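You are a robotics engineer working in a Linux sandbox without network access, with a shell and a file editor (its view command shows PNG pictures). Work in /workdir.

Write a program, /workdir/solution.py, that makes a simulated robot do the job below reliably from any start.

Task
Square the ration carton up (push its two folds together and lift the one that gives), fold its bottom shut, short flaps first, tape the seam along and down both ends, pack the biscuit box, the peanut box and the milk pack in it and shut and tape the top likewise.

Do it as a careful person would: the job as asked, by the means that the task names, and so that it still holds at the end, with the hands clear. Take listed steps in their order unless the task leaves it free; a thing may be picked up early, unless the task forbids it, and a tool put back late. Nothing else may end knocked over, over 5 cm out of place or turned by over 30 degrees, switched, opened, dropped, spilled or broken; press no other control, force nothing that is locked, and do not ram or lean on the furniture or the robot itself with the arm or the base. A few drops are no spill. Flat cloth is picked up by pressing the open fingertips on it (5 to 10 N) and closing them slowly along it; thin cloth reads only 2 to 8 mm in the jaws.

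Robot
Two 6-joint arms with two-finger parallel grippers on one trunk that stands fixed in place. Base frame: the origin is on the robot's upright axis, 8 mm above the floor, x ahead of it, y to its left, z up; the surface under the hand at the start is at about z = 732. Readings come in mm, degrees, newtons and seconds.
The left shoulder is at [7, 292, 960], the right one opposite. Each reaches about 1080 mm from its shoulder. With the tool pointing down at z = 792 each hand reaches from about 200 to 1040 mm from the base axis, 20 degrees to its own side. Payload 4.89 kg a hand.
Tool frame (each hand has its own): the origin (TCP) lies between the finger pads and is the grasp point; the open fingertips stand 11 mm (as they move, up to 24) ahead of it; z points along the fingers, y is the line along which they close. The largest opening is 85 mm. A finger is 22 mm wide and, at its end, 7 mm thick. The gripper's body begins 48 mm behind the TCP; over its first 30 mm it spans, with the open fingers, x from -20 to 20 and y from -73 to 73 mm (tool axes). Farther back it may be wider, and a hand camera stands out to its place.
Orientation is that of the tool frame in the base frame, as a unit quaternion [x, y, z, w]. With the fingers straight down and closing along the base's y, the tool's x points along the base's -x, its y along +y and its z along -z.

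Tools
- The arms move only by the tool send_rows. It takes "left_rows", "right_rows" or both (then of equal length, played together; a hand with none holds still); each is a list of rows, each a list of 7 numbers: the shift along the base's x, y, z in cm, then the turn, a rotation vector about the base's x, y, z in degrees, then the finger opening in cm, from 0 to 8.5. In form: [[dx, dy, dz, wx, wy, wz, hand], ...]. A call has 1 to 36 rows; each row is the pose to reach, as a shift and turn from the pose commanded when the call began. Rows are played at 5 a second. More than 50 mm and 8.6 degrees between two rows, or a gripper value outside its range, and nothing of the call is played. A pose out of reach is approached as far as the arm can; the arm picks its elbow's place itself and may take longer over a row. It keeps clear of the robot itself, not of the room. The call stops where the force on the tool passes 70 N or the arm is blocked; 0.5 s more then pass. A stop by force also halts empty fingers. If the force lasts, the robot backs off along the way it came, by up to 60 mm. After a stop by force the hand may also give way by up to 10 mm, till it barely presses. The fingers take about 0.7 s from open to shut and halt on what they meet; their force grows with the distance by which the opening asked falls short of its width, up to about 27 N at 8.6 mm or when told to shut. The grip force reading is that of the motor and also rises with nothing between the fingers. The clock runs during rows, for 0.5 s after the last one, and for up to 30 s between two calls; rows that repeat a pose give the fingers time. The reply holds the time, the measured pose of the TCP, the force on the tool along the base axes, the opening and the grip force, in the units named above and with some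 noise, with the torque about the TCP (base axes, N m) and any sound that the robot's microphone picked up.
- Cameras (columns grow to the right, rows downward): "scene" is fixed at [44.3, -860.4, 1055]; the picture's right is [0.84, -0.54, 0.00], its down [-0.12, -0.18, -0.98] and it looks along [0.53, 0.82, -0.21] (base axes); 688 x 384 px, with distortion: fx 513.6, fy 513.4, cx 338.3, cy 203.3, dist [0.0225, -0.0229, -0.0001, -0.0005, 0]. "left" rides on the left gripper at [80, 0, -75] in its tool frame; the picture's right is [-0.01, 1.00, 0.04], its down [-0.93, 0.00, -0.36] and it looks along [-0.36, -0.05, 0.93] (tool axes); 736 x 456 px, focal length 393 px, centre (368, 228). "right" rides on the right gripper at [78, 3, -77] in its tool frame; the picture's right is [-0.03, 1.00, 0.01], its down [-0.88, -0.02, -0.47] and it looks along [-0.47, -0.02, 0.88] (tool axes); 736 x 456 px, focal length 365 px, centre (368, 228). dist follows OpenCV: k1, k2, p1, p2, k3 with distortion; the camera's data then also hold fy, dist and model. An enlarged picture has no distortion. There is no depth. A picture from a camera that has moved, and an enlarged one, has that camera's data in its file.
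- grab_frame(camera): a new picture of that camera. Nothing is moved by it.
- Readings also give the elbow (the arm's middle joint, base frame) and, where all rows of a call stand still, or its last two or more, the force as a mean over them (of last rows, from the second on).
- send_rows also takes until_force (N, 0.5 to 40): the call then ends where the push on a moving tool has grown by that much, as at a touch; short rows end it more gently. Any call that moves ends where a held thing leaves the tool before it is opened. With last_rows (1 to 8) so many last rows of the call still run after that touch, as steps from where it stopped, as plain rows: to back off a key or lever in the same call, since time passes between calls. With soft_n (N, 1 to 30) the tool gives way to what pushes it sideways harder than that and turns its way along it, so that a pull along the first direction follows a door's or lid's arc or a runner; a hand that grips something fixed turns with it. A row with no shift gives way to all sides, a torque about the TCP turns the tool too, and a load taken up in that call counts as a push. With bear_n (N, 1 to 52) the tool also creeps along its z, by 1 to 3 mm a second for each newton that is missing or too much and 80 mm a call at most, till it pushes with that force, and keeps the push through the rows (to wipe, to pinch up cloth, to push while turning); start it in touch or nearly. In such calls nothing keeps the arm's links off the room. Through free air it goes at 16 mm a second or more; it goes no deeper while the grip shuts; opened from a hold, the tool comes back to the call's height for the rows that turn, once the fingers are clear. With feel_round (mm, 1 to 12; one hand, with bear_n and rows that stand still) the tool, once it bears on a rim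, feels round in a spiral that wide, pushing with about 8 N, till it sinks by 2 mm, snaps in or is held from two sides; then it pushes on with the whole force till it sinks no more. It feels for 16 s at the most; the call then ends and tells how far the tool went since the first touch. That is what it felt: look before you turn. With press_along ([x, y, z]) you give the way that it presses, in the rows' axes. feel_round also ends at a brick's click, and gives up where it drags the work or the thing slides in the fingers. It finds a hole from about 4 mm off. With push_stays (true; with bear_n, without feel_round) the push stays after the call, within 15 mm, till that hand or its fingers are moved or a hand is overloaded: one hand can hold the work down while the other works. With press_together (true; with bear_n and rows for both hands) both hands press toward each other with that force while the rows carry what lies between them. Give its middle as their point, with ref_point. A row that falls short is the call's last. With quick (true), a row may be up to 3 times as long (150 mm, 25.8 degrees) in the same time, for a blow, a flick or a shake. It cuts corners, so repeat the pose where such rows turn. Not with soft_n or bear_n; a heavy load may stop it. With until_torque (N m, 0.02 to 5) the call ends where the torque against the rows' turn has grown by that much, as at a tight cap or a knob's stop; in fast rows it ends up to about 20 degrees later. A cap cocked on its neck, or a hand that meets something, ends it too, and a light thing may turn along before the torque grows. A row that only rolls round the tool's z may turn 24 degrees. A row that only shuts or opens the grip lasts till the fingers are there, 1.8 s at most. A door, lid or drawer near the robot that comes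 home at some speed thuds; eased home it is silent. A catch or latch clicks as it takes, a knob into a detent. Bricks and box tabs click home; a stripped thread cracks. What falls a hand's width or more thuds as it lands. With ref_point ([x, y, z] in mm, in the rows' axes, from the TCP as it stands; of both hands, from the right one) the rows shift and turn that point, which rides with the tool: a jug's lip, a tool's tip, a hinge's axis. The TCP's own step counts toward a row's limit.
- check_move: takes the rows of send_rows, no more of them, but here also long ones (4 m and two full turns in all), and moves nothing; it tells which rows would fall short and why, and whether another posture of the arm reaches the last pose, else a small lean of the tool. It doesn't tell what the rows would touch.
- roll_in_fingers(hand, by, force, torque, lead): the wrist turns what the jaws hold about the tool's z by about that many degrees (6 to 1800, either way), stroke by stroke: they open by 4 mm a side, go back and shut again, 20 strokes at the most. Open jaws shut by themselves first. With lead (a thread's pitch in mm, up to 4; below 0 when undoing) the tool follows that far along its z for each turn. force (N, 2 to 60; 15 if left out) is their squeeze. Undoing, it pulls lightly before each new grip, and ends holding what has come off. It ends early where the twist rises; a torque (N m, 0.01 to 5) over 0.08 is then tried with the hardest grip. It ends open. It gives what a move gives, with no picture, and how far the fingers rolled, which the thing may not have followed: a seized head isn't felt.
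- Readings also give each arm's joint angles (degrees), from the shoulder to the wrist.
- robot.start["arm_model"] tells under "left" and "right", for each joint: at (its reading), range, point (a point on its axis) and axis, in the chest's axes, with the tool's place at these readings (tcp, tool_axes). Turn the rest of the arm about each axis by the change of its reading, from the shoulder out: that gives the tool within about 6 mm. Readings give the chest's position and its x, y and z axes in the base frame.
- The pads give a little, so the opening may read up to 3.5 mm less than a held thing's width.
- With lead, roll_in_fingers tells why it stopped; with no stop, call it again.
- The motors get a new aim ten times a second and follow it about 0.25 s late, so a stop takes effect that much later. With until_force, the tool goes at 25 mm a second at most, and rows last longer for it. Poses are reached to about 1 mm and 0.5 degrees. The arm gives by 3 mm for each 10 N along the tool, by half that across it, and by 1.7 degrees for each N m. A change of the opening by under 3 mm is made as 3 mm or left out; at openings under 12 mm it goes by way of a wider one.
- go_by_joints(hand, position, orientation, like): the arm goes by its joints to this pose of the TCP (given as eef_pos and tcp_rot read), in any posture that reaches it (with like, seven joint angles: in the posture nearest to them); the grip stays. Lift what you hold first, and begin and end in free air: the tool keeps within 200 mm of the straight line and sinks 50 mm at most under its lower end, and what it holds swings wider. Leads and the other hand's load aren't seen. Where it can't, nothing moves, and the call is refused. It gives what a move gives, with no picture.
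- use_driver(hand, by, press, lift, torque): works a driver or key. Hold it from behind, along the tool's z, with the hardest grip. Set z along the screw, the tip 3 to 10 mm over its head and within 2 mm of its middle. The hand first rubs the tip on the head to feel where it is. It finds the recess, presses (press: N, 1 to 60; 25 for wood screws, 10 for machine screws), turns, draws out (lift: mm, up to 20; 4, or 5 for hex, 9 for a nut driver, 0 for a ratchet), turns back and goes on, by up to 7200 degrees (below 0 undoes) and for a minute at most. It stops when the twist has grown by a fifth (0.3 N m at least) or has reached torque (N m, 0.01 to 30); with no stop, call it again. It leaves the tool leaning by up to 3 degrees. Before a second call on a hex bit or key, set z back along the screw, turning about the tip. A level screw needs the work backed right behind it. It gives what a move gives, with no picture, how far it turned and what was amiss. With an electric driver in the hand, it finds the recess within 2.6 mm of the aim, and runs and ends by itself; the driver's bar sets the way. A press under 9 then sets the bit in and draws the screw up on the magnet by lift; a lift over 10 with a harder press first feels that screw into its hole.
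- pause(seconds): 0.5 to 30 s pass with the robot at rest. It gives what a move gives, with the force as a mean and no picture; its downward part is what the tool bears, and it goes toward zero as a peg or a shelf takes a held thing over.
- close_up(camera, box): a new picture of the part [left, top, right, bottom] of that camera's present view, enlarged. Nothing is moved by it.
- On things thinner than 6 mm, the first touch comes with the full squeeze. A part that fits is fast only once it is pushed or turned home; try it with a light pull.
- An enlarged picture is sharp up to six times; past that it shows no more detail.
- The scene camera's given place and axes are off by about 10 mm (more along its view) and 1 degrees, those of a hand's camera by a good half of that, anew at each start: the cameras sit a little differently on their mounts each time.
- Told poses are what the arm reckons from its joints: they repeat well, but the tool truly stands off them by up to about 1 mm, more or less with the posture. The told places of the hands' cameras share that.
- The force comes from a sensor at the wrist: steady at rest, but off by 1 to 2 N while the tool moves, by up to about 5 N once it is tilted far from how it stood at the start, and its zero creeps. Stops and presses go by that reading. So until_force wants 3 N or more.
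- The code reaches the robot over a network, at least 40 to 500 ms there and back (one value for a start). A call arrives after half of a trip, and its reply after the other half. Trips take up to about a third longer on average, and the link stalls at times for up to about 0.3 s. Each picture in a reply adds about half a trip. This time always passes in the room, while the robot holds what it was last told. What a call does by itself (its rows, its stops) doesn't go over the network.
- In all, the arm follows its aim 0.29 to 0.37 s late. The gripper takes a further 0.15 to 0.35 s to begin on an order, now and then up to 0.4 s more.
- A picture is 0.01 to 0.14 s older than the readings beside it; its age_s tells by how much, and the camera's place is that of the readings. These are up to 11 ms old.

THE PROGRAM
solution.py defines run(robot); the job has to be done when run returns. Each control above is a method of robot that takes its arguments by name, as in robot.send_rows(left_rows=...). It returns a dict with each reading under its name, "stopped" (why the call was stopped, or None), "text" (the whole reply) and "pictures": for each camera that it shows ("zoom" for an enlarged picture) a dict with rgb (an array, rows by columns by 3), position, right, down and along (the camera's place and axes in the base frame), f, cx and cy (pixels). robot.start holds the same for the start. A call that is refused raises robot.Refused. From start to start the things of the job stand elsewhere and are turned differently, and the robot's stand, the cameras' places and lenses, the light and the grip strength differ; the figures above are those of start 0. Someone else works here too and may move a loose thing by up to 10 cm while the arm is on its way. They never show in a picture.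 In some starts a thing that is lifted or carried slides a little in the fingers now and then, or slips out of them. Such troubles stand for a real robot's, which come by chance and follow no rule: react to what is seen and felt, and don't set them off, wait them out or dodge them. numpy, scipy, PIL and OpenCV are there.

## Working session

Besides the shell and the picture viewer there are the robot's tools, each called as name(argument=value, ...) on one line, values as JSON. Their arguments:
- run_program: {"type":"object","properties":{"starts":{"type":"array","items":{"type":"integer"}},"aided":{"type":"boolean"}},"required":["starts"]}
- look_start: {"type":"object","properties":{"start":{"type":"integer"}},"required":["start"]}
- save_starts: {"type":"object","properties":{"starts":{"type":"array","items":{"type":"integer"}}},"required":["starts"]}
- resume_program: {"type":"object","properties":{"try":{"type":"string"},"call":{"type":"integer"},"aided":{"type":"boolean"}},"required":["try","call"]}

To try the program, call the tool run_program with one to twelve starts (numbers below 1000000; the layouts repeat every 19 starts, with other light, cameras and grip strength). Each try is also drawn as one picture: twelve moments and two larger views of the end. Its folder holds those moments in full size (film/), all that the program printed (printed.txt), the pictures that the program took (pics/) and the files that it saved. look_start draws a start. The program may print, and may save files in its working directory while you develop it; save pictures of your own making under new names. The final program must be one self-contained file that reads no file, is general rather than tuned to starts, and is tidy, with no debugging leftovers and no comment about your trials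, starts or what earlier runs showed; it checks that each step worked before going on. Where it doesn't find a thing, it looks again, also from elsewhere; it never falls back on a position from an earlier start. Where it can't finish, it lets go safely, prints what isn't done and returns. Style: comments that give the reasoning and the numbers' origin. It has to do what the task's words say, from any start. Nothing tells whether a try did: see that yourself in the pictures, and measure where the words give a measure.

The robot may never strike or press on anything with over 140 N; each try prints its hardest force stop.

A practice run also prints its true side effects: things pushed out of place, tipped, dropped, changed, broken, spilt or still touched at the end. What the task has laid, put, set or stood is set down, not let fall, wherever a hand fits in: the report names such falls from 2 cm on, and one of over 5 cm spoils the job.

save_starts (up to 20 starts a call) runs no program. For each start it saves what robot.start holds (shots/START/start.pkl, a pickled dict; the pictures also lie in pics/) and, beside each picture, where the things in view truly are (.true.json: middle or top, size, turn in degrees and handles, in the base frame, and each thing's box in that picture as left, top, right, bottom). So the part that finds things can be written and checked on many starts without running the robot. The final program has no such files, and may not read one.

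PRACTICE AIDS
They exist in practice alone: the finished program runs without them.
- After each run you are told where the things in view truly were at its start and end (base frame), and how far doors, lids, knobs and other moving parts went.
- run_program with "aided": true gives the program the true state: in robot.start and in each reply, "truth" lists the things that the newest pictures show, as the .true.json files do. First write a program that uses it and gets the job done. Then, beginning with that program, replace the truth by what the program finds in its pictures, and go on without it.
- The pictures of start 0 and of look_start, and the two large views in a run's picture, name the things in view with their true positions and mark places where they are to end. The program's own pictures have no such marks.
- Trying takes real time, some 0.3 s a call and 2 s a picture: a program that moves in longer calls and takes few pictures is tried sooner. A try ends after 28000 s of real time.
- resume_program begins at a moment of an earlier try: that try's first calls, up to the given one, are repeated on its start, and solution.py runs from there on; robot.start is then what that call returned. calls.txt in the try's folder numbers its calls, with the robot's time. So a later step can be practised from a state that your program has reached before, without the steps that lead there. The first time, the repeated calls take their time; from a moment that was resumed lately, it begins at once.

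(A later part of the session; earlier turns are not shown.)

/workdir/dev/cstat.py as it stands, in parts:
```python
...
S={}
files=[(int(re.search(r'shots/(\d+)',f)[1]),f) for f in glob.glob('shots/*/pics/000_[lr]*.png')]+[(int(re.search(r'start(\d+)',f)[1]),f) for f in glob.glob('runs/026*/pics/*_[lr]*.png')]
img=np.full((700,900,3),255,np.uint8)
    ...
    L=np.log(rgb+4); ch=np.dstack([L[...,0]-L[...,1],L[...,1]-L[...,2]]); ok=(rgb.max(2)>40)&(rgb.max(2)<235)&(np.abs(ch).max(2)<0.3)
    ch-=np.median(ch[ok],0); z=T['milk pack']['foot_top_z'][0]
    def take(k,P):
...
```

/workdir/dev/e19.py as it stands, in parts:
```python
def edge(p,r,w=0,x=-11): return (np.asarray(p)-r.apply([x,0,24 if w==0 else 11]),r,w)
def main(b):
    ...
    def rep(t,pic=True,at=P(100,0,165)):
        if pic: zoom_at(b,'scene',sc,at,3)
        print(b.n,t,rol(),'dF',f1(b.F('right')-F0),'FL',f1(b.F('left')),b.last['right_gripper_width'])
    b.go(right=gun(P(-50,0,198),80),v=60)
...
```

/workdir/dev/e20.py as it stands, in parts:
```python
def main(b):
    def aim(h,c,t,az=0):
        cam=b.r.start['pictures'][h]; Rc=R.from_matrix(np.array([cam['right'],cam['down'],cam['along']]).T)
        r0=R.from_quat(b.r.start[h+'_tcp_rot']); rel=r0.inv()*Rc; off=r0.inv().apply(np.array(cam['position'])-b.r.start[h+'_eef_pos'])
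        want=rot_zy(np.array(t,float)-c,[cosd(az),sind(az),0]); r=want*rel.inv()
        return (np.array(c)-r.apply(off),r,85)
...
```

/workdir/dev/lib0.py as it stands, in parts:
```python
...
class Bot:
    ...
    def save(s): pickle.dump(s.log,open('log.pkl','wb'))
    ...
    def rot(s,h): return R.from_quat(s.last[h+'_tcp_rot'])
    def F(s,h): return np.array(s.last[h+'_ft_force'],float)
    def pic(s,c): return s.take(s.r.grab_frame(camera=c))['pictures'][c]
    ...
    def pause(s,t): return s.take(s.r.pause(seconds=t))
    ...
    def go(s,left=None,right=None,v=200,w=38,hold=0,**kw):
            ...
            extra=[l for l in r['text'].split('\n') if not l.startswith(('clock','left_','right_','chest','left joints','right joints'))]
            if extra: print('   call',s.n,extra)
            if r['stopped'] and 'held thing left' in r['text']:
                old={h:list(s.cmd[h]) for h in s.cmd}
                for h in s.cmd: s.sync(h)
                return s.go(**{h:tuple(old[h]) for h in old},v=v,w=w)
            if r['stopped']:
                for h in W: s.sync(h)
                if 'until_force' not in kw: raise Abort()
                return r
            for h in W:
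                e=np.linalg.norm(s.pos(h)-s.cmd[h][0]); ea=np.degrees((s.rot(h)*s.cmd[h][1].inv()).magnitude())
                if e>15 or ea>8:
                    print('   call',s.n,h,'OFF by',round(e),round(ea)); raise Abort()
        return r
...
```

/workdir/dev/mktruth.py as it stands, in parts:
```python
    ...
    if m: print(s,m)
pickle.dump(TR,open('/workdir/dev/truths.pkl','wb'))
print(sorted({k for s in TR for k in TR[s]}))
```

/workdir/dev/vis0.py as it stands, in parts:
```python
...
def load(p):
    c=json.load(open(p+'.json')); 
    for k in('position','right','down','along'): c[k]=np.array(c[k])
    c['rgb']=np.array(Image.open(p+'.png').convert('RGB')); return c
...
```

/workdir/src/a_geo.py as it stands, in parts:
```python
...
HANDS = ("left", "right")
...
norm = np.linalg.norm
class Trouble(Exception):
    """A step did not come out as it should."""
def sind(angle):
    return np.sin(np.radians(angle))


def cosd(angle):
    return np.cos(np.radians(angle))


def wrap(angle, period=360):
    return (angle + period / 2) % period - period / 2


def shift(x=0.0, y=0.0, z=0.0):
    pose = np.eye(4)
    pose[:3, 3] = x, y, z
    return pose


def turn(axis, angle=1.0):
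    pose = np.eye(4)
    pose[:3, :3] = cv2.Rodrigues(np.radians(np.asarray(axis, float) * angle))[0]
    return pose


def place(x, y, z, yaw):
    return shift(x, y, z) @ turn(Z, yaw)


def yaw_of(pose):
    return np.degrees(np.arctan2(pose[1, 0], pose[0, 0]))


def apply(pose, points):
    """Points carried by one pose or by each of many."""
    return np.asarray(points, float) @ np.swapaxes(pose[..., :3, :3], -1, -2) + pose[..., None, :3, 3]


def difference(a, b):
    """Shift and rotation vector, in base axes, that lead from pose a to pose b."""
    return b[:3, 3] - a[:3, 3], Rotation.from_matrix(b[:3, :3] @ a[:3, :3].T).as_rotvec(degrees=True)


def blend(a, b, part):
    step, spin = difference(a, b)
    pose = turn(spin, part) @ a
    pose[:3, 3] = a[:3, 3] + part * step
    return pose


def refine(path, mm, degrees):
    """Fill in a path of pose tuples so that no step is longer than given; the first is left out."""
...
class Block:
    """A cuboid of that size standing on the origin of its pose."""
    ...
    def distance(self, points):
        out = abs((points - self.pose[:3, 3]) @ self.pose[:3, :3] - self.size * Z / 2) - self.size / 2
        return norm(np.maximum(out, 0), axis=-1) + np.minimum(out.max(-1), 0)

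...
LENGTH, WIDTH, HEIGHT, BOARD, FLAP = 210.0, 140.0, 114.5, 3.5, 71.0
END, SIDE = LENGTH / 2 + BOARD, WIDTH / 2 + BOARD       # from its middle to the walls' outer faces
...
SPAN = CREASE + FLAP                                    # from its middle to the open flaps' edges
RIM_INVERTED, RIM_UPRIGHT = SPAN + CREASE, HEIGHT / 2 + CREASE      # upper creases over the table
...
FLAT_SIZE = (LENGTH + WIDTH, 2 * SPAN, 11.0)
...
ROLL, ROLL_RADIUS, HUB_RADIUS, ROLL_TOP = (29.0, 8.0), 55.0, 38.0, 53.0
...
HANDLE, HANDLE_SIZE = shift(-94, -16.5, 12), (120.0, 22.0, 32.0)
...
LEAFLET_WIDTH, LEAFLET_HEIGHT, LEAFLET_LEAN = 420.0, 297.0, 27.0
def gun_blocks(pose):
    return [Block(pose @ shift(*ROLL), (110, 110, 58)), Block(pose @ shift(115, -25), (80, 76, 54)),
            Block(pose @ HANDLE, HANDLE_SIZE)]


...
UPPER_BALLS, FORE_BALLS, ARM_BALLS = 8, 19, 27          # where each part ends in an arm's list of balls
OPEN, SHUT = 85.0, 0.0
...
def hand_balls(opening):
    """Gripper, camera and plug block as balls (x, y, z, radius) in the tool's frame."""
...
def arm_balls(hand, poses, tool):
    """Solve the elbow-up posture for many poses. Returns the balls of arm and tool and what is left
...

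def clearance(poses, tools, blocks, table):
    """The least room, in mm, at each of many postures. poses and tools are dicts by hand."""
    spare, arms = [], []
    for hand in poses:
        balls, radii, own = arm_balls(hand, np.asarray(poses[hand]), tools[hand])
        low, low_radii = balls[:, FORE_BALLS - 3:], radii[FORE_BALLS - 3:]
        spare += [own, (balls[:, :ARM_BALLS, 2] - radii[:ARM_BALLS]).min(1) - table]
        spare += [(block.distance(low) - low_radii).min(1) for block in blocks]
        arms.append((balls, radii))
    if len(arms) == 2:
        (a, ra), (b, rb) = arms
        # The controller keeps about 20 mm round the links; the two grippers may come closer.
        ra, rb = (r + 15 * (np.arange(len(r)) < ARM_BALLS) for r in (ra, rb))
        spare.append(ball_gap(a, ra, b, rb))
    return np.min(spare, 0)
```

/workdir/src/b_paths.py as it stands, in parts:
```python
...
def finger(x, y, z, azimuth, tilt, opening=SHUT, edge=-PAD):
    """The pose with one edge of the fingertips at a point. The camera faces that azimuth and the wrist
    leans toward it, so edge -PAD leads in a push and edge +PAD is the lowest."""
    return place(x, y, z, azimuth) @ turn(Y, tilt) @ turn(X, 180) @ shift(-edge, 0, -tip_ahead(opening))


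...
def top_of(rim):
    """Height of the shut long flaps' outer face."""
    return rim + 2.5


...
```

View /workdir/dev/m.png

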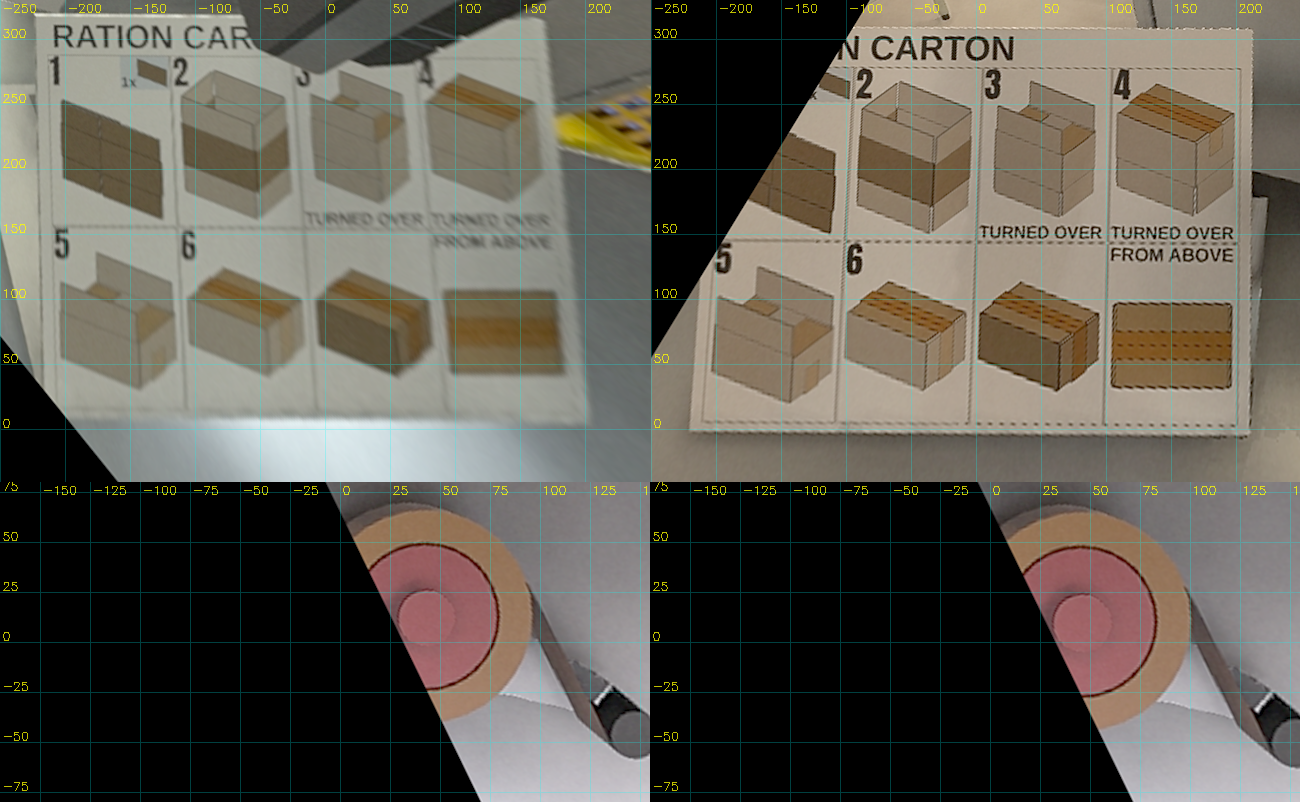

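```bash
cd /workdir && cat > src/d_vision.py <<'E'
# --------------------------------------------------------------------------------------- vision
# Things are first spotted by their colours on maps of the table that all views are projected onto.
# A model's outline is then fitted to the edges in those views. The scene camera is not used: the
# hands' cameras can be calibrated by moving them, and they can go where the view is clear.

def ramp(value, low, high):
    return np.clip((value - low) / (high - low), 0, 1)


def sample(image, pixels, outside=0):
    pixels = np.clip(pixels, -9, 9999).astype(np.float32)
    return cv2.remap(image, pixels[..., 0], pixels[..., 1], cv2.INTER_LINEAR, borderValue=outside)


class Camera:
    """What has been learnt of one hand's camera: its colour cast and how far off it sits on its mount."""
    SPREAD = np.array([5, 5, 5, 0.6, 0.6, 0.6])         # the stated errors of its place and axes

    def __init__(self):
        self.casts, self.error = [], np.zeros(6)


DIRECTIONS = np.array([d / norm(d) for d in itertools.product((-1.0, 0.0, 1.0), repeat=3) if any(d)])


class View:
    """One picture, how much each pixel looks like each colour, and which pixels the robot hides."""

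    def __init__(self, camera, picture, robot_balls):
        self.camera, self.focal = camera, picture["f"]
        self.centre = np.array([picture["cx"], picture["cy"]]) - 0.5
        self.told = np.eye(4)
        self.told[:3] = np.array([picture[key] for key in ("right", "down", "along", "position")]).T
        self.rgb = cv2.GaussianBlur(np.asarray(picture["rgb"], np.float32), (0, 0), 0.7)
        self.free = np.ones(self.rgb.shape[:2], np.float32)
        for ball in robot_balls:
            points = ball[:3] + (ball[3] + 6) * DIRECTIONS
            points = points[(points - self.told[:3, 3]) @ self.told[:3, 2] > 30]
            if len(points) > 2:
                cv2.fillConvexPoly(self.free, cv2.convexHull(self.project(points).astype(np.int32)), 0)

        # Ratios of the channels do not depend on shading. The first views are wide ones, mostly of grey
        # steel and floor, so their median ratio is the cast. Glare and deep shadow have no colour.
        ratios = -np.diff(np.log(self.rgb + 4), axis=2)
        lit = (self.rgb.max(2) > 14) & (self.rgb.min(2) < 235)
        if len(camera.casts) < 4:
            camera.casts.append(np.median(ratios[lit & (self.free > 0) & (abs(ratios).max(2) < 0.45)], axis=0))
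        red, yellow = np.moveaxis((ratios - np.median(camera.casts, axis=0)) * lit[..., None], 2, 0)
        # In these terms card is about (0.2, 0.3), its print (-0.1, 0.3), red things (0.7, 0.1), the
        # biscuit box (0.2, 1.2) and the milk pack's band (-0.3, -0.5).
        self.warmth = red + yellow
        self.colour = {"warm": ramp(self.warmth, 0.08, 0.3), "green": ramp(yellow - red, 0.2, 0.35) * ramp(red, 0.08, 0),
                       "red": ramp(red, 0.25, 0.45) * ramp(red - yellow, -0.05, 0.15),
                       "yellow": ramp(yellow - 1.5 * red, 0.3, 0.6), "blue": ramp(self.warmth, -0.25, -0.5)}
        for name in ("red", "yellow", "blue", "green"):     # fill in the lettering
            self.colour[name] = cv2.morphologyEx(self.colour[name], cv2.MORPH_CLOSE, np.ones((9, 9)))
        self.colour["card"] = np.maximum(self.colour["warm"], self.colour["green"]) * (
            1 - np.maximum(self.colour["red"], self.colour["yellow"]))

    def pose(self):
        return self.told @ shift(*self.camera.error[:3]) @ turn(self.camera.error[3:])

    def project(self, points):
        pose = self.pose()
        seen = (points - pose[:3, 3]) @ pose[:3, :3]
        return self.centre + self.focal * seen[..., :2] / np.maximum(seen[..., 2:], 1)


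def looks_like(views, colour, points):
    """From -1 to 1 for each of a grid of points; 0 where no view shows it."""
    total = weight = 0
    for view in views:
        pixels = view.project(points)
        free = sample(view.free, pixels)
        total, weight = total + free * (2 * sample(view.colour[colour], pixels) - 1), weight + free
    return total / (weight + 0.3)


def spot(views, patches, table, near, reach, yaws, taken=()):
    """The best place for a template within reach of a point, and its score up to 1. A patch is
    (colour, x, y, z, length, width, weight), with a negative weight where the colour must not be.
    Colour inside the taken blocks belongs to something else."""
    cell = 6.0
    half = int(max(np.hypot(abs(x) + a / 2, abs(y) + b / 2) for _, x, y, _, a, b, _ in patches) / cell) + 1
    ticks = cell * np.arange(-int(reach / cell) - half, int(reach / cell) + half + 1)
    xs, ys = np.meshgrid(near[0] + ticks, near[1] + ticks)
    maps = {}
    for colour, z in {(patch[0], patch[3]) for patch in patches}:
        points = np.dstack([xs, ys, np.full_like(xs, table + z)])
        maps[colour, z] = looks_like(views, colour, points)
        for block in taken:
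            maps[colour, z][block.distance(points) < 10] = -1
    dx, dy = np.meshgrid(*2 * [cell * np.arange(-half, half + 1)])
    best = (-np.inf, None)
    for yaw in yaws:
        u, v = dx * cosd(yaw) + dy * sind(yaw), dy * cosd(yaw) - dx * sind(yaw)
        kernels = dict.fromkeys(maps, 0)
        for colour, x, y, z, length, width, weight in patches:
            inside = (abs(u - x) <= length / 2) & (abs(v - y) <= width / 2)
            kernels[colour, z] = kernels[colour, z] + weight * inside / inside.sum()
        score = sum(cv2.filter2D(maps[key], -1, kernels[key]) for key in maps)[half:-half, half:-half]
        row, column = np.add(np.unravel_index(score.argmax(), score.shape), half)
        if score.max() > best[0]:
            best = (score.max(), place(xs[row, column], ys[row, column], table, yaw))
    return best[1], best[0] / sum(abs(patch[6]) for patch in patches)


def slab(colour, length, width, z, x=0.0, gap=14):
    """Patches for a level rectangle of one colour with none of it around."""
    around = [(colour, x + s * (length / 2 + gap), 0, z, 14, width, -0.2) for s in (1, -1)]
    around += [(colour, x, s * (width / 2 + gap), z, length, 14, -0.2) for s in (1, -1)]
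    return [(colour, x, 0, z, length, width, 1)] + around


def cuboid(size, pose=np.eye(4)):
    return Block(pose, size).corners()


def drum(radius, bottom, top):
    return np.array([(ROLL[0] + radius * cosd(a), ROLL[1] + radius * sind(a), z)
                     for a in range(0, 360, 15) for z in (bottom, top)])


class Shape:
    """How a thing looks: patches to spot it by, and convex solids, each (colour, corners), to fit.
    The solids may depend on sizes, which the fit may change by about their spread."""

    def __init__(self, patches, solids, period, sizes=(), spread=()):
        self.patches, self.solids, self.period, self.sizes, self.spread = patches, solids, period, sizes, spread


def carton_shape(height):
    size = (2 * END, 2 * SIDE, height)
    return Shape(slab("card", *size[:2], 15) + slab("card", *size[:2], height - 10), lambda: [("card", cuboid(size))], 180)


def tube_solids(angle):
    lean, half = WIDTH * cosd(angle), LENGTH / 2 + BOARD * sind(angle)
    ends = [(-half, 2), (half, 2), (lean - half, WIDTH * sind(angle) + 6), (lean + half, WIDTH * sind(angle) + 6)]
    return [("card", np.array([(x, y, z) for x, z in ends for y in (-SPAN, SPAN)]))]


def box_shape(colour, *size):
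    return Shape(slab(colour, size[0], size[1], size[2] - 8), lambda *size: [(colour, cuboid(size))], 180,
                 size, 0.1 * np.array(size))


# The print lies on the long wall next to the fold that gives, which tells the flat's ends apart.
FLAT = Shape(slab("card", *FLAT_SIZE[:2], 8, WIDTH / 2) + [("green", WIDTH, 5, 8, 160, 40, 0.3), ("green", -30, 5, 8, 110, 40, -0.2)],
             lambda: [("card", np.array([(x, y, z) for y in (-SPAN, SPAN)
                                         for x, z in ((-LENGTH / 2, 2), (-LENGTH / 2, 7), (LENGTH / 2 + WIDTH, 6), (LENGTH / 2 + WIDTH, 11))]))], 360)
TUBE = Shape(slab("card", 2 * END, 2 * SPAN, 10) + slab("card", 2 * END, 2 * SPAN, 2 * SIDE - 5), tube_solids, 360, (89,), (10,))
OPEN_BOTH, OPEN_BELOW = carton_shape(2 * SPAN), carton_shape(top_of(RIM_INVERTED))
OPEN_ABOVE, CLOSED = carton_shape(RIM_UPRIGHT + FLAP), carton_shape(top_of(RIM_UPRIGHT))
GUN = Shape([("red", *ROLL, 53, 50, 50, 1), ("warm", *ROLL, 53, 84, 84, 0.5), ("red", -94, -16.5, 34, 110, 18, 1)]
            + [("red", ROLL[0] + 48 * cosd(a), ROLL[1] + 48 * sind(a), 53, 12, 12, -0.1) for a in range(-120, 121, 60)]
            + [("red", -100, -16.5 + side, 34, 90, 10, -0.3) for side in (-28, 28)],
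            lambda: [("warm", drum(ROLL_RADIUS, 4, ROLL_TOP)), ("red", drum(HUB_RADIUS, ROLL_TOP, ROLL_TOP)),
                     ("red", cuboid(HANDLE_SIZE, HANDLE))], 360)
# The leaflet bears two rows of four brown drawings on white.
LEAFLET = Shape([("warm", up * sind(LEAFLET_LEAN), y, up * cosd(LEAFLET_LEAN), 24, 60, weight)
                 for y in (-155, -52, 52, 155) for up, weight in ((14, -0.6), (68, 1), (138, -1), (210, 1), (280, -0.4))], None, 360)
# The milk pack is as pale as the table but for its blue band, so it is fitted to edges of any colour.
GOODS = {"biscuit box": box_shape("yellow", 115, 46, 40), "peanut box": box_shape("red", 85, 50, 34),
         "milk pack": Shape([("blue", 0, 0, z, 34, 34, 1) for z in (8, 26)] + [("blue", 0, 0, 17, 110, 110, -0.8)],
                            lambda *size: [(None, cuboid(size))], 180, (40, 33, 95), (3, 3, 7))}


def outline_marks(view, solids, reach):
    """Cut the solids' outlines into short pieces and find the edge within reach, in mm, of each.
    Returns the pieces' middles as weights on all corners, their normals, the edges' pixels and
    strengths."""
    pixels = [view.project(corners) for _, corners in solids]
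    hulls = [cv2.convexHull(p.astype(np.float32), returnPoints=False).ravel() for p in pixels]
    firsts = np.cumsum([0] + [len(p) for p in pixels])
    marks = []
    for k, (colour, corners) in enumerate(solids):
        depth = (corners - view.told[:3, 3]) @ view.told[:3, 2]
        if depth.min() < 40:
            continue
        pieces = []
        for a, b in zip(hulls[k], np.roll(hulls[k], -1)):
            count = min(40, int(norm(pixels[k][b] - pixels[k][a]) / 16 + 0.7))
            for part in (np.arange(count) + 0.5) / max(count, 1):
                weights = np.zeros(firsts[-1])
                weights[firsts[k] + np.array([a, b])] = 1 - part, part
                pieces.append((weights, (pixels[k][b] - pixels[k][a]) / count))
        if not pieces:
            continue
        weights, runs = map(np.array, zip(*pieces))
        middles = weights @ np.concatenate(pixels)
        normals = runs[:, ::-1] * (1, -1) / norm(runs, axis=1, keepdims=True)
        span = max(3, round(reach * view.focal / depth.mean()))
        across = np.arange(-span - 2, span + 2.1, 0.5)
        lines = middles[:, None] + across[:, None] * normals[:, None]

        def profile(image):
            return np.mean([sample(image, lines + along * runs[:, None]) for along in np.linspace(-0.4, 0.4, 7)], axis=0)

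        # The steepest change of the picture gives the place; the thing's colour has to end there.
        shade = np.sqrt(profile(view.rgb))
        strength = norm(shade[:, 5:-3] - shade[:, 3:-5], axis=2)
        if colour:
            match = profile(view.colour[colour])
            strength = strength * np.maximum(match[:, :-8] - match[:, 8:], 0) ** 2
        offsets = across[4:-4]
        peak = (strength / (1 + (offsets / span) ** 2)).argmax(1)
        around = strength ** 2 * (abs(offsets - offsets[peak, None]) <= 1) + 1e-12
        found = middles + normals * ((around * offsets).sum(1) / around.sum(1))[:, None]
        shown = sample(view.free, middles[:, None] + np.array([[-5], [5]]) * normals[:, None]).min(1) > 0.99
        strength = strength[np.arange(len(peak)), peak] * (sample(view.free, found[:, None] + 3 * normals[:, None])[:, 0] > 0.99)
        marks.append([values[shown] for values in (weights, normals, found, strength)])
    return [np.concatenate(values) for values in zip(*marks)]


def fit(views, model, guess, spread, reaches=(16, 8, 4), cameras=()):
    """Fit model(values), a list of solids in the base frame, and the mounts of the cameras named.
    Returns the values and the share of the outline in view that lies on an edge."""
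    values, count = np.array(guess, float), len(guess)

    def errors(unknowns):
        for k, camera in enumerate(cameras):
            camera.error = unknowns[count + 6 * k:count + 6 * k + 6]
        corners = np.concatenate([corners for _, corners in model(unknowns[:count])])
        return np.concatenate([((view.project(corners).T @ weights.T - found.T) * normals.T).sum(0) * (strength > 0.08)
                               for view, (weights, normals, found, strength) in marks])

    def cost(unknowns):
        # Far-off edges count less and less; the guesses hold whatever the edges leave open.
        off = errors(unknowns)
        return np.concatenate([np.sign(off) * soft * np.sqrt(np.log1p((off / soft) ** 2)), (unknowns[:count] - guess) / spread]
                              + [2 * camera.error / Camera.SPREAD for camera in cameras])

    for reach in reaches:
        marks = [(view, outline_marks(view, model(values), reach)) for view in views]
        marks, soft = [(view, found) for view, found in marks if found and len(found[0])], reach / 5
        if not marks:
            return values, 0.0
        unknowns = least_squares(cost, np.concatenate([values] + [c.error for c in cameras]), max_nfev=12, xtol=1e-5).x
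        values, off = unknowns[:count], errors(unknowns)
    on_edge = (abs(off) < 1.6) & np.concatenate([found[3] > 0.08 for _, found in marks])
    return values, on_edge.sum() / (len(on_edge) + 2)


def settle(views, shape, pose, sizes=None, rise=0.01, **options):
    """Fit a thing that stands on the table, whose height is known to rise. Returns pose, sizes and support."""
    def model(values):
        return [(colour, apply(pose @ place(*values[:4]), corners)) for colour, corners in shape.solids(*values[4:])]

    guess = (0, 0, 0, 0, *(shape.sizes if sizes is None else sizes))
    values, support = fit(views, model, guess, (20, 20, rise, 10, *shape.spread), **options)
    return pose @ place(*values[:4]), values[4:], support


def find(views, shape, table, near, reach, taken=(), yaws=None, **options):
    """Spot a thing and fit it. Returns pose, sizes and support."""
    pose, _ = spot(views, shape.patches, table, near, reach, range(0, shape.period, 6) if yaws is None else yaws, taken)
    plain = shape.solids(*shape.sizes)[0][0] is None        # then the patches say nothing of its turn
    return max((settle(views, shape, pose @ turn(Z, yaw), **options) for yaw in (range(0, 180, 20) if plain else [0])),
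               key=lambda result: result[2])


E
cat > src/e_hands.py <<'E'
# ------------------------------------------------------------------------------------ the hands

def sight(target, azimuth, tilt, distance, roll):
    """The tool's pose with its camera at that azimuth, tilt and distance from a target. The target lies
    20 degrees off the tool's axis, in the part of the picture that the fingers leave free."""
    return (place(*target, azimuth) @ turn(Y, tilt) @ turn(Z, roll - azimuth) @ turn(X, 180) @ shift(z=-distance)
            @ turn(Y, 20) @ shift(-79, 0, 76))


PARKED = {"left": finger(430, 330, 1090, 180, 0), "right": finger(400, -620, 1090, 180, 0)}


class Hands:
    """Both arms: the poses commanded, moves along paths and round obstacles, and pictures."""

    def __init__(self, robot):
        self.robot, self.reading = robot, robot.start
        self.aim = {hand: self.pose(hand) for hand in HANDS}
        self.opening = {hand: min(OPEN, self.width(hand)) for hand in HANDS}
        self.load = {hand: np.zeros((0, 4)) for hand in HANDS}      # what a hand holds, as balls in its frame
        self.cameras = {hand: Camera() for hand in HANDS}
        self.heard = []

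    def pose(self, hand):
        pose = shift(*self.reading[hand + "_eef_pos"])
        pose[:3, :3] = Rotation.from_quat(self.reading[hand + "_tcp_rot"]).as_matrix()
        return pose

    def force(self, hand):
        return np.array(self.reading[hand + "_ft_force"], float)

    def width(self, hand):
        return self.reading[hand + "_gripper_width"]

    def tool(self, hand, opening=None):
        return np.vstack([hand_balls(self.width(hand) if opening is None else opening), self.load[hand]])

    def balls(self, hand):
        centres, radii, _ = arm_balls(hand, self.pose(hand)[None], hand_balls(self.width(hand)))
        return np.c_[centres[0], radii]

    def note(self, reply):
        self.reading = {**self.reading, **reply}
        self.heard += [line for line in reply["text"].splitlines() if line.startswith("heard")]
        return reply

    def wait(self, seconds):
        self.note(self.robot.pause(seconds=seconds))

    def view(self, hand):
        picture = self.note(self.robot.grab_frame(camera=hand))["pictures"][hand]
        return View(self.cameras[hand], picture, np.vstack([self.balls(each) for each in HANDS]))

    def move(self, who, path, speed=220.0, spin=40.0, hold=0, opening=None, **options):
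        """Follow a path: poses for one hand, or tuples of poses for a tuple of hands. Speeds are per second
        and hold counts rows at the end. Tells whether a touch, asked for by until_force, ended it."""
        hands, path = ((who,), [[pose] for pose in path]) if who in HANDS else (who, list(path))
        if opening is not None:
            self.opening.update(dict.fromkeys(hands, float(np.clip(opening, SHUT, OPEN))))
        steps = refine([[self.aim[hand] for hand in hands]] + path, speed / 5, spin / 5)
        steps += steps[-1:] * hold
        for first in range(0, len(steps), 36):
            part, meant = steps[first:first + 36], dict(self.aim)
            rows = {hand + "_rows": [[*(step / 10).tolist(), *twist.tolist(), self.opening[hand] / 10]
                                     for step, twist in (difference(self.aim[hand], poses[k]) for poses in part)]
                    for k, hand in enumerate(hands)}
            try:
                reply = self.note(self.robot.send_rows(**rows, **options))
            except self.robot.Refused as refusal:
                raise Trouble(f"a move was refused ({refusal})") from None
            meant.update(zip(hands, part[-1]))
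            # A stop, a press or a pose out of reach leaves the command where the tool is.
            short = "out of reach" in reply["text"] or "would meet" in reply["text"]
            let_go = bool(reply["stopped"]) and "left the tool" in reply["text"]
            loose = HANDS if let_go else hands if reply["stopped"] or short or "bear_n" in options else ()
            self.aim = {hand: self.pose(hand) if hand in loose else meant[hand] for hand in HANDS}
            if let_go:
                return self.carry_on(hands, meant, steps[first:], speed, spin, options)
            if reply["stopped"] and "until_force" in options:
                return True
            if reply["stopped"]:
                raise Trouble(f"a move was stopped ({reply['stopped']})")
            if short and max(norm(self.aim[hand][:3, 3] - meant[hand][:3, 3]) for hand in hands) > 12:
                raise Trouble("an arm did not reach its pose")
        return False

    def carry_on(self, hands, meant, steps, speed, spin, options):
        """Open fingers that leave the card count as losing a held thing, which halts both arms."""
        if any(len(self.load[hand]) for hand in hands):
            raise Trouble("the load slipped from the fingers")
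        for hand in set(HANDS) - set(hands):
            self.move(hand, [meant[hand]], speed=40)
        reached = np.argmin([norm(poses[0][:3, 3] - self.aim[hands[0]][:3, 3]) for poses in steps[:36]])
        return self.move(hands, steps[reached:], speed, spin, **options)

    def grip(self, who, opening):
        hands = (who,) if who in HANDS else who
        if any(abs(self.opening[hand] - opening) > 0.1 for hand in hands):
            self.move(hands, [[self.aim[hand] for hand in hands]], hold=2, opening=opening)

    def routes(self, start, goal):
        """Ways from one posture to another, the plainest first: straight, over the top, one hand after
        the other, and by way of the parking poses or of poses scattered round the straight way."""
        def raised(poses, height):
            return [shift(z=height * (norm(a - b) > 1)) @ pose for pose, a, b in zip(poses, start, goal)]

        yield [start, goal]
        parked, scatter = [PARKED[hand] for hand in HANDS], np.random.default_rng(0)
        for height in (50, 120, 220):
            yield [start, raised(start, height), raised(goal, height), goal]
        for height in (0, 60, 160):
            up, over = raised(start, height), raised(goal, height)
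            for via in ([up[0], over[1]], [over[0], up[1]]):
                yield [start, up, via, over, goal]
        for attempt in range(240):
            up, over = raised(start, scatter.uniform(0, 160)), raised(goal, scatter.uniform(0, 160))
            via = []
            for a, b, rest in zip(up, over, parked):
                pose = blend(blend(a, b, scatter.uniform()), rest, min(1, scatter.uniform(0, 1.5)))
                pose = shift(*scatter.normal(0, attempt / 2, 3)) @ pose @ turn(scatter.normal(0, attempt / 8, 3))
                via.append(pose if norm(a - b) > 1 else a)
            yield [start, up, via, over, goal]

    def travel(self, goals, blocks, table, opening=None, spin=42.0):
        """Go through free air to the poses given by hand; the other hand stays as it is."""
        hands = tuple(hand for hand in HANDS if hand in goals)
        start = [self.aim[hand] for hand in HANDS]
        goal = [goals.get(hand, self.aim[hand]) for hand in HANDS]
        tools = {hand: self.tool(hand, max(self.width(hand), (opening or 0) * (hand in goals))) for hand in HANDS}

        def room(postures):
            return clearance(dict(zip(HANDS, np.swapaxes(postures, 0, 1))), tools, blocks, table, hands)

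        # Ask for 20 mm all the way, but near its ends for no more than they have themselves.
        ends, best = room([start, goal]), (-np.inf, None)
        for route in self.routes(start, goal):
            postures = refine(route, 20, 6)
            count = np.arange(len(postures))
            wanted = np.minimum.reduce([ends[0] + 2 * count, ends[1] + 2 * count[::-1], 0 * count + 20])
            spare = (room(postures) - wanted).min()
            if spare > best[0] + 1:
                best = (spare, route)
            if spare > -4:
                break
        if best[0] < -25:
            raise Trouble("there is no free way for the arms")
        self.move(hands, [[pose for hand, pose in zip(HANDS, poses) if hand in goals] for poses in best[1][1:]],
                  spin=spin, hold=1, opening=opening)
        # In free air the reading is the better guide, so the next move takes out what error is left.
        self.aim.update({hand: self.pose(hand) for hand in hands})

    def viewpoint(self, hand, target, wish, other, blocks, table):
        """The pose nearest to the wish (azimuth, tilt, distance, roll) that the arm can take, with the
        other hand at its pose and nothing in the line of sight."""
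        changes = np.array(list(itertools.product((0, -25, 25, -60, 60), (0, -12, 12, -25, 25), (0, -60, 70, 150),
                                                  (0, -30, 30, -65, 65, -110, 110))))
        poses = np.array([sight(target, *values) for values in wish + changes])
        both_poses = {each: poses if each == hand else np.broadcast_to(other, poses.shape) for each in HANDS}
        room = clearance(both_poses, {each: self.tool(each, OPEN) for each in HANDS}, blocks, table, (hand,))
        rays = np.linspace(apply(poses, [(79, 0, -76)])[:, 0], target, 16, axis=1)
        for block in blocks:
            if block.distance(np.asarray(target)) > 0:
                room = np.minimum(room, np.maximum(15 + block.distance(rays[:, :-1]).min(1), 8))
        return poses[np.argmax(np.minimum(room, 30) - abs(changes) @ (0.08, 0.15, 0.03, 0.04))]


E
python3 - <<'E'
import re
p='/workdir/src/a_geo.py'; s=open(p).read()
s=s.replace('''def clearance(poses, tools, blocks, table):
    """The least room, in mm, at each of many postures. poses and tools are dicts by hand."""''','''def clearance(poses, tools, blocks, table, moving=HANDS):
    """The least room, in mm, at each of many postures. poses and tools are dicts by hand; a hand that is
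    not moving only counts as being in the other's way."""''')
s=s.replace('''        low, low_radii = balls[:, FORE_BALLS - 3:], radii[FORE_BALLS - 3:]
        spare += [own, (balls[:, :ARM_BALLS, 2] - radii[:ARM_BALLS]).min(1) - table]
        spare += [(block.distance(low) - low_radii).min(1) for block in blocks]
        arms.append((balls, radii))
''','''        arms.append((balls, radii))
        if hand in moving:
            low, low_radii = balls[:, FORE_BALLS - 3:], radii[FORE_BALLS - 3:]
            spare += [own, (balls[:, :ARM_BALLS, 2] - radii[:ARM_BALLS]).min(1) - table]
            spare += [(block.distance(low) - low_radii).min(1) for block in blocks]
''')
open(p,'w').write(s)
E
grep -h "call" runs/0[01]*/printed.txt runs/02*/printed.txt | sed 's/call [0-9]*//; s/[0-9.]\+/N/g' | sort | uniq -c | sort -rn | cut -c1-330 | head -20
```

```text
     16     ['heard: rip']
     11     ['stops so far: N, the hardest at N N', 'stopped in row N (right hand): the force on the tool passed its limit at N N (the readings are from after the stop); the commanded pose is now the measured one']
      7     right OFF by N N
      4     left OFF by N N
      4     ['stopped in row N (left hand): the held thing left the tool; the commanded pose is now the measured one']
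      3     ["stopped in row N (right hand): the force on the tool changed by as much as was asked; the commanded pose now lies on the row's line, as far along as the tool got"]
      3     ["right hand out of reach, approached as far as the arm can: row N (row N: the arm would meet the robot's body; short by N mm and N degrees)"]
      2     ['left hand out of reach, approached as far as the arm can: row N (row N: joint N at its end (N is at the shoulder); short by N mm and N degrees)']
      2     ['heard: snap']
      2     ["stopped in row N (left hand): the force on the tool changed by as much as was asked; the commanded pose now lies on the row's line, as far along as the tool got"]
      2     ["left hand out of reach, approached as far as the arm can: row N (row N: the arm would meet the robot's body; short by N mm and N degrees)"]
      1 Traceback (most recent last):
      1     ['right hand out of reach, approached as far as the arm can: row N (row N: joint N at its end (N is at the shoulder); short by N mm and N degrees)']
      1     ['right hand out of reach, approached as far as the arm can: row N (row N: joint N at its end (N is at the shoulder); short by N mm and N degrees)', 'stops so far: N, the hardest at N N']
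      1     ['left hand out of reach, approached as far as the arm can: row N (row N: the arm would meet the other arm; short by N mm and N degrees)']
      1     ['heard: rip, rip, rip, rip']
      1     ['heard: rip, rip, rip']
      1     ['heard: rip, rip']
```

```bash
cd /workdir && wc -l src/* && grep -n "moving" src/a_geo.py && python3 -c "
exec(''.join(open('src/'+f).read() for f in sorted(__import__('os').listdir('src'))))
print('ok')"
```

```text
  230 src/a_geo.py
  152 src/b_paths.py
  161 src/c_plan.py
  262 src/d_vision.py
  166 src/e_hands.py
  971 total
212:def clearance(poses, tools, blocks, table, moving=HANDS):
214:    not moving only counts as being in the other's way."""
219:        if hand in moving:
ok
```

```bash
cd /workdir && cat > dev/off.py <<'E'
"""Offline helpers: exec the sources, load saved views, draw models."""
import os,sys,glob,json,pickle,time,re
from PIL import Image
exec(''.join(open('/workdir/src/'+f).read() for f in sorted(os.listdir('/workdir/src')) if f.endswith('.py')))
TR=pickle.load(open('/workdir/dev/truths.pkl','rb'))
def picture(p):
    c=json.load(open(p[:-4]+'.json')); c['rgb']=np.array(Image.open(p).convert('RGB')); return c
def balls_of(rd):
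    class R: start=rd
    h=Hands(R); return np.vstack([h.balls(k) for k in HANDS])
def old_views(d):
    log=pickle.load(open(d+'/log.pkl','rb')); cams={h:Camera() for h in HANDS}; V=[]
    for f in sorted(glob.glob(d+'/pics/*_[lr]*.png')):
        n,h=os.path.basename(f)[:-4].split('_'); V.append(View(cams[h],picture(f),balls_of(log[int(n)])))
    return cams,V
def load_views(d,pick=lambda r:True,calibrated=True):
    cams={h:Camera() for h in HANDS}; V=[]
    D=pickle.load(open(d+'/views.pkl','rb'))
    for h in HANDS:
        cams[h].casts=list(D['casts'][h])
        if calibrated: cams[h].error=D['error'][h]
    for r in D['views']:
        if pick(r):
            v=View(cams[r['hand']],picture('%s/pics/%03d_%s.png'%(d,r['n'],r['hand'])),r['balls']); v.r=r; V.append(v)
    return cams,V
def true_pose(s,k):
    T=TR[s%19]; z=T['milk pack']['foot_top_z'][0]
    if k not in T: return None
    P=place(*T[k]['centre'][:2],z,T[k]['yaw'])
    return P@turn(Z,90)@shift(-96.5) if k=='leaflet' else P
def err(P,Q,period=360):
    if Q is None: return '[%d %d %d]'%(P[0,3],P[1,3],yaw_of(P))
    D=inv(Q)@P; return '(%.1f %.1f %.1f %.1f)'%(*D[:3,3],wrap(yaw_of(D),period))
def draw(views,solids,out='/workdir/dev/m.png',cols=3,w=620,marks=True):
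    ims=[]
    for v in views:
        im=np.ascontiguousarray((255*(v.rgb/255)**0.8*(0.55+0.45*v.free[...,None])).astype(np.uint8))
        for group in (solids(v) if callable(solids) else solids):
            for c,P in group:
                if ((P-v.told[:3,3])@v.told[:3,2]).min()>20: cv2.polylines(im,[cv2.convexHull((v.project(P)*16).astype(np.int32))],True,(0,255,255),1,cv2.LINE_AA,4)
            m=outline_marks(v,group,4) if marks else None
            if m:
                for p,s in zip(m[2],m[3]): cv2.circle(im,tuple(map(int,np.round(p))),2,(0,255,0) if s>0.08 else (255,0,255),-1)
        if hasattr(v,'r'): cv2.putText(im,'%d %s'%(v.r['n'],v.r['tag']),(4,18),0,0.6,(255,255,0),2)
        ims.append(cv2.resize(im,(w,w*456//736),interpolation=cv2.INTER_AREA))
    ims+=[0*ims[0]]*(-len(ims)%cols)
    Image.fromarray(np.vstack([np.hstack(ims[i:i+cols]) for i in range(0,len(ims),cols)])).save(out)
def posed(shape,P,sizes=None): return [(c,apply(P,q)) for c,q in shape.solids(*(shape.sizes if sizes is None else sizes))]
def leaf_solid(P): return [(None,apply(P@turn(Y,LEAFLET_LEAN),[(0,y,z) for y in(-210,210) for z in(0,297)]))]
E
cat > dev/t1.py <<'E'
exec(open('/workdir/dev/off.py').read())
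for s in map(int,sys.argv[1:]):
    cams,V=old_views('runs/026_start%d'%s); t=time.time(); S=[]
    P,sc=spot(V,FLAT.patches,738,(650,-200),450,range(0,360,6))
    P,_,su=settle(V,FLAT,P,rise=15,reaches=(30,16,8,4),cameras=list(cams.values())); z=P[2,3]; S.append(posed(FLAT,P))
    print(s,'flat',err(P,true_pose(s,'ration carton')),'%.2f %.2f'%(sc,su),end=' '); mid=(P@FLAT_MIDDLE)[:3,3]
    taken=[Block(P@FLAT_MIDDLE,FLAT_SIZE)]
    G,_,su=find(V,GUN,z,mid,600); print('gun',err(G,true_pose(s,'red tape gun')),'%.2f'%su,end=' '); S.append(posed(GUN,G)); taken+=gun_blocks(G)
    L,sc=spot(V,LEAFLET.patches,z,mid,500,range(-90,91,5),taken); print('leaf',err(L,true_pose(s,'leaflet')),'%.2f'%sc); S.append(leaf_solid(L))
    for k,sh in GOODS.items():
        Q,sz,su=find(V,sh,z,mid,600,taken); S.append(posed(sh,Q,sz)); print('   ',k[:4],err(Q,true_pose(s,k),180),np.round(sz-TR[s][k]['size']),'%.2f'%su,end='')
    print(' %.0fs'%(time.time()-t))
draw(V,S)
E
python3 dev/t1.py 1 5 6 7 8 9 18 10
```

```text
Traceback (most recent call last):
  File "/workdir/dev/t1.py", line 3, in <module>
    cams,V=old_views('runs/026_start%d'%s); t=time.time(); S=[]
           ~~~~~~~~~^^^^^^^^^^^^^^^^^^^^^^
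  File "<string>", line 14, in old_views
  File "<string>", line 10, in balls_of
  File "<string>", line 823, in __init__
  File "<string>", line 830, in pose
KeyError: 'left_eef_pos'
```

```bash
cd /workdir && python3 - <<'E'
import pickle
log=pickle.load(open('runs/026_start5/log.pkl','rb')); print(log[2].keys(), log[2]['text'][:300])
E
sed -i "s/balls_of(log\[int(n)\])/balls_of([r for r in log[:int(n)+1] if 'left_eef_pos' in r][-1])/" dev/off.py && sed -i "s|^exec(''.join(open('/workdir/src/'+f).read() for f in sorted(os.listdir('/workdir/src')) if f.endswith('.py')))|for f in sorted(glob.glob('/workdir/src/*.py')): exec(compile(open(f).read(),f,'exec'))|" dev/off.py && python3 dev/t1.py 1 5 6 7 8 9 18 10
```

```text
dict_keys(['stopped', 'text', 'taken', 'truth']) taken
1 flat (-2.9 0.8 -3.2 0.8) 0.72 0.85 gun (11.0 2.8 -3.2 2.1) 0.62 leaf [918 -198 5] 0.65
    bisc (3.6 -0.0 -3.2 -0.4) [ 1. -2.  0.] 0.96    pean (3.0 -0.2 -3.2 -0.2) [-0. -1. -1.] 0.82    milk (721.0 610.9 -3.2 -61.0) [ 2.  2. -0.] 0.25 3s
5 flat (-3.5 0.1 -5.8 0.5) 0.72 0.87 gun [945 -562 70] 0.68 leaf [814 -197 -10] 0.48
    bisc (3.6 3.7 -5.8 0.6) [ 1. -3.  1.] 0.59    pean (-5.9 -10.2 -5.8 -27.1) [ 5. -5.  1.] 0.25    milk (-791.5 898.0 -5.8 -66.1) [-2. -1. -1.] 0.60 3s
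6 flat (-2.2 -3.0 2.3 0.2) 0.72 0.84 gun [808 -579 49] 0.76 leaf [1001 -239 10] 0.62
    bisc (0.6 -3.6 2.3 0.9) [-3. -2. -1.] 0.75    pean (0.4 -3.0 2.3 -0.4) [-1. -2. -1.] 0.93    milk (324.9 -277.5 2.3 28.8) [1. 2. 4.] 0.71 3s
7 flat (1.0 -0.5 -0.6 0.4) 0.77 0.85 gun [871 -544 75] 0.69 leaf [944 -129 14] 0.64
    bisc (0.2 -1.5 -0.6 -0.6) [-2. -3. -1.] 0.85    pean (1.3 -1.4 -0.6 1.0) [-2. -2.  1.] 0.93    milk (-2.4 -0.8 -0.6 0.4) [-1. -3.  2.] 0.91 3s
8 flat [329 -153 -61] 0.53 0.77 gun (6.2 -2.3 0.1 0.7) 0.73 leaf (5.2 -7.9 0.1 2.0) 0.71
    bisc (-958.0 -493.9 0.1 74.3) [7. 1. 2.] 0.23    pean (2.7 2.6 0.1 0.7) [-3. -1.  2.] 0.88    milk (5.4 274.8 0.1 26.2) [-2. -1. -7.] 0.00 3s
9 flat (-3.1 0.2 -0.1 0.5) 0.75 0.83 gun (7.2 5.5 -0.1 0.6) 0.72 leaf [975 -377 -5] 0.51
    bisc (-0.9 0.0 -0.1 0.4) [-8. -6.  5.] 0.57    pean (1.7 -2.4 -0.1 0.6) [-2. -0.  1.] 0.89    milk (896.3 217.8 -0.1 -60.8) [-3. -2. -5.] 0.67 3s
18 flat (-0.5 2.5 -2.5 0.2) 0.77 0.82 gun (10.0 3.2 -2.5 1.1) 0.80 leaf [896 -308 -10] 0.68
    bisc (1.4 3.0 -2.5 -0.1) [-1. -0. -2.] 0.74    pean (3.8 2.8 -2.5 -0.0) [-1. -0.  0.] 0.90    milk (-510.4 -175.7 -2.5 -1.3) [-0. -0.  0.] 0.50 3s
10 flat (2.5 -2.1 -3.4 0.2) 0.78 0.86 gun [1201 -318 71] 0.63 leaf [871 -283 5] 0.57
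    bisc (-0.6 2.1 -3.4 0.2) [-1. -1. -1.] 0.83    pean (-0.4 -0.8 -3.4 0.3) [-1. -0. -2.] 0.88    milk (4.9 -8.7 -3.4 -32.6) [-7.  0. -5.] 0.76 3s
```

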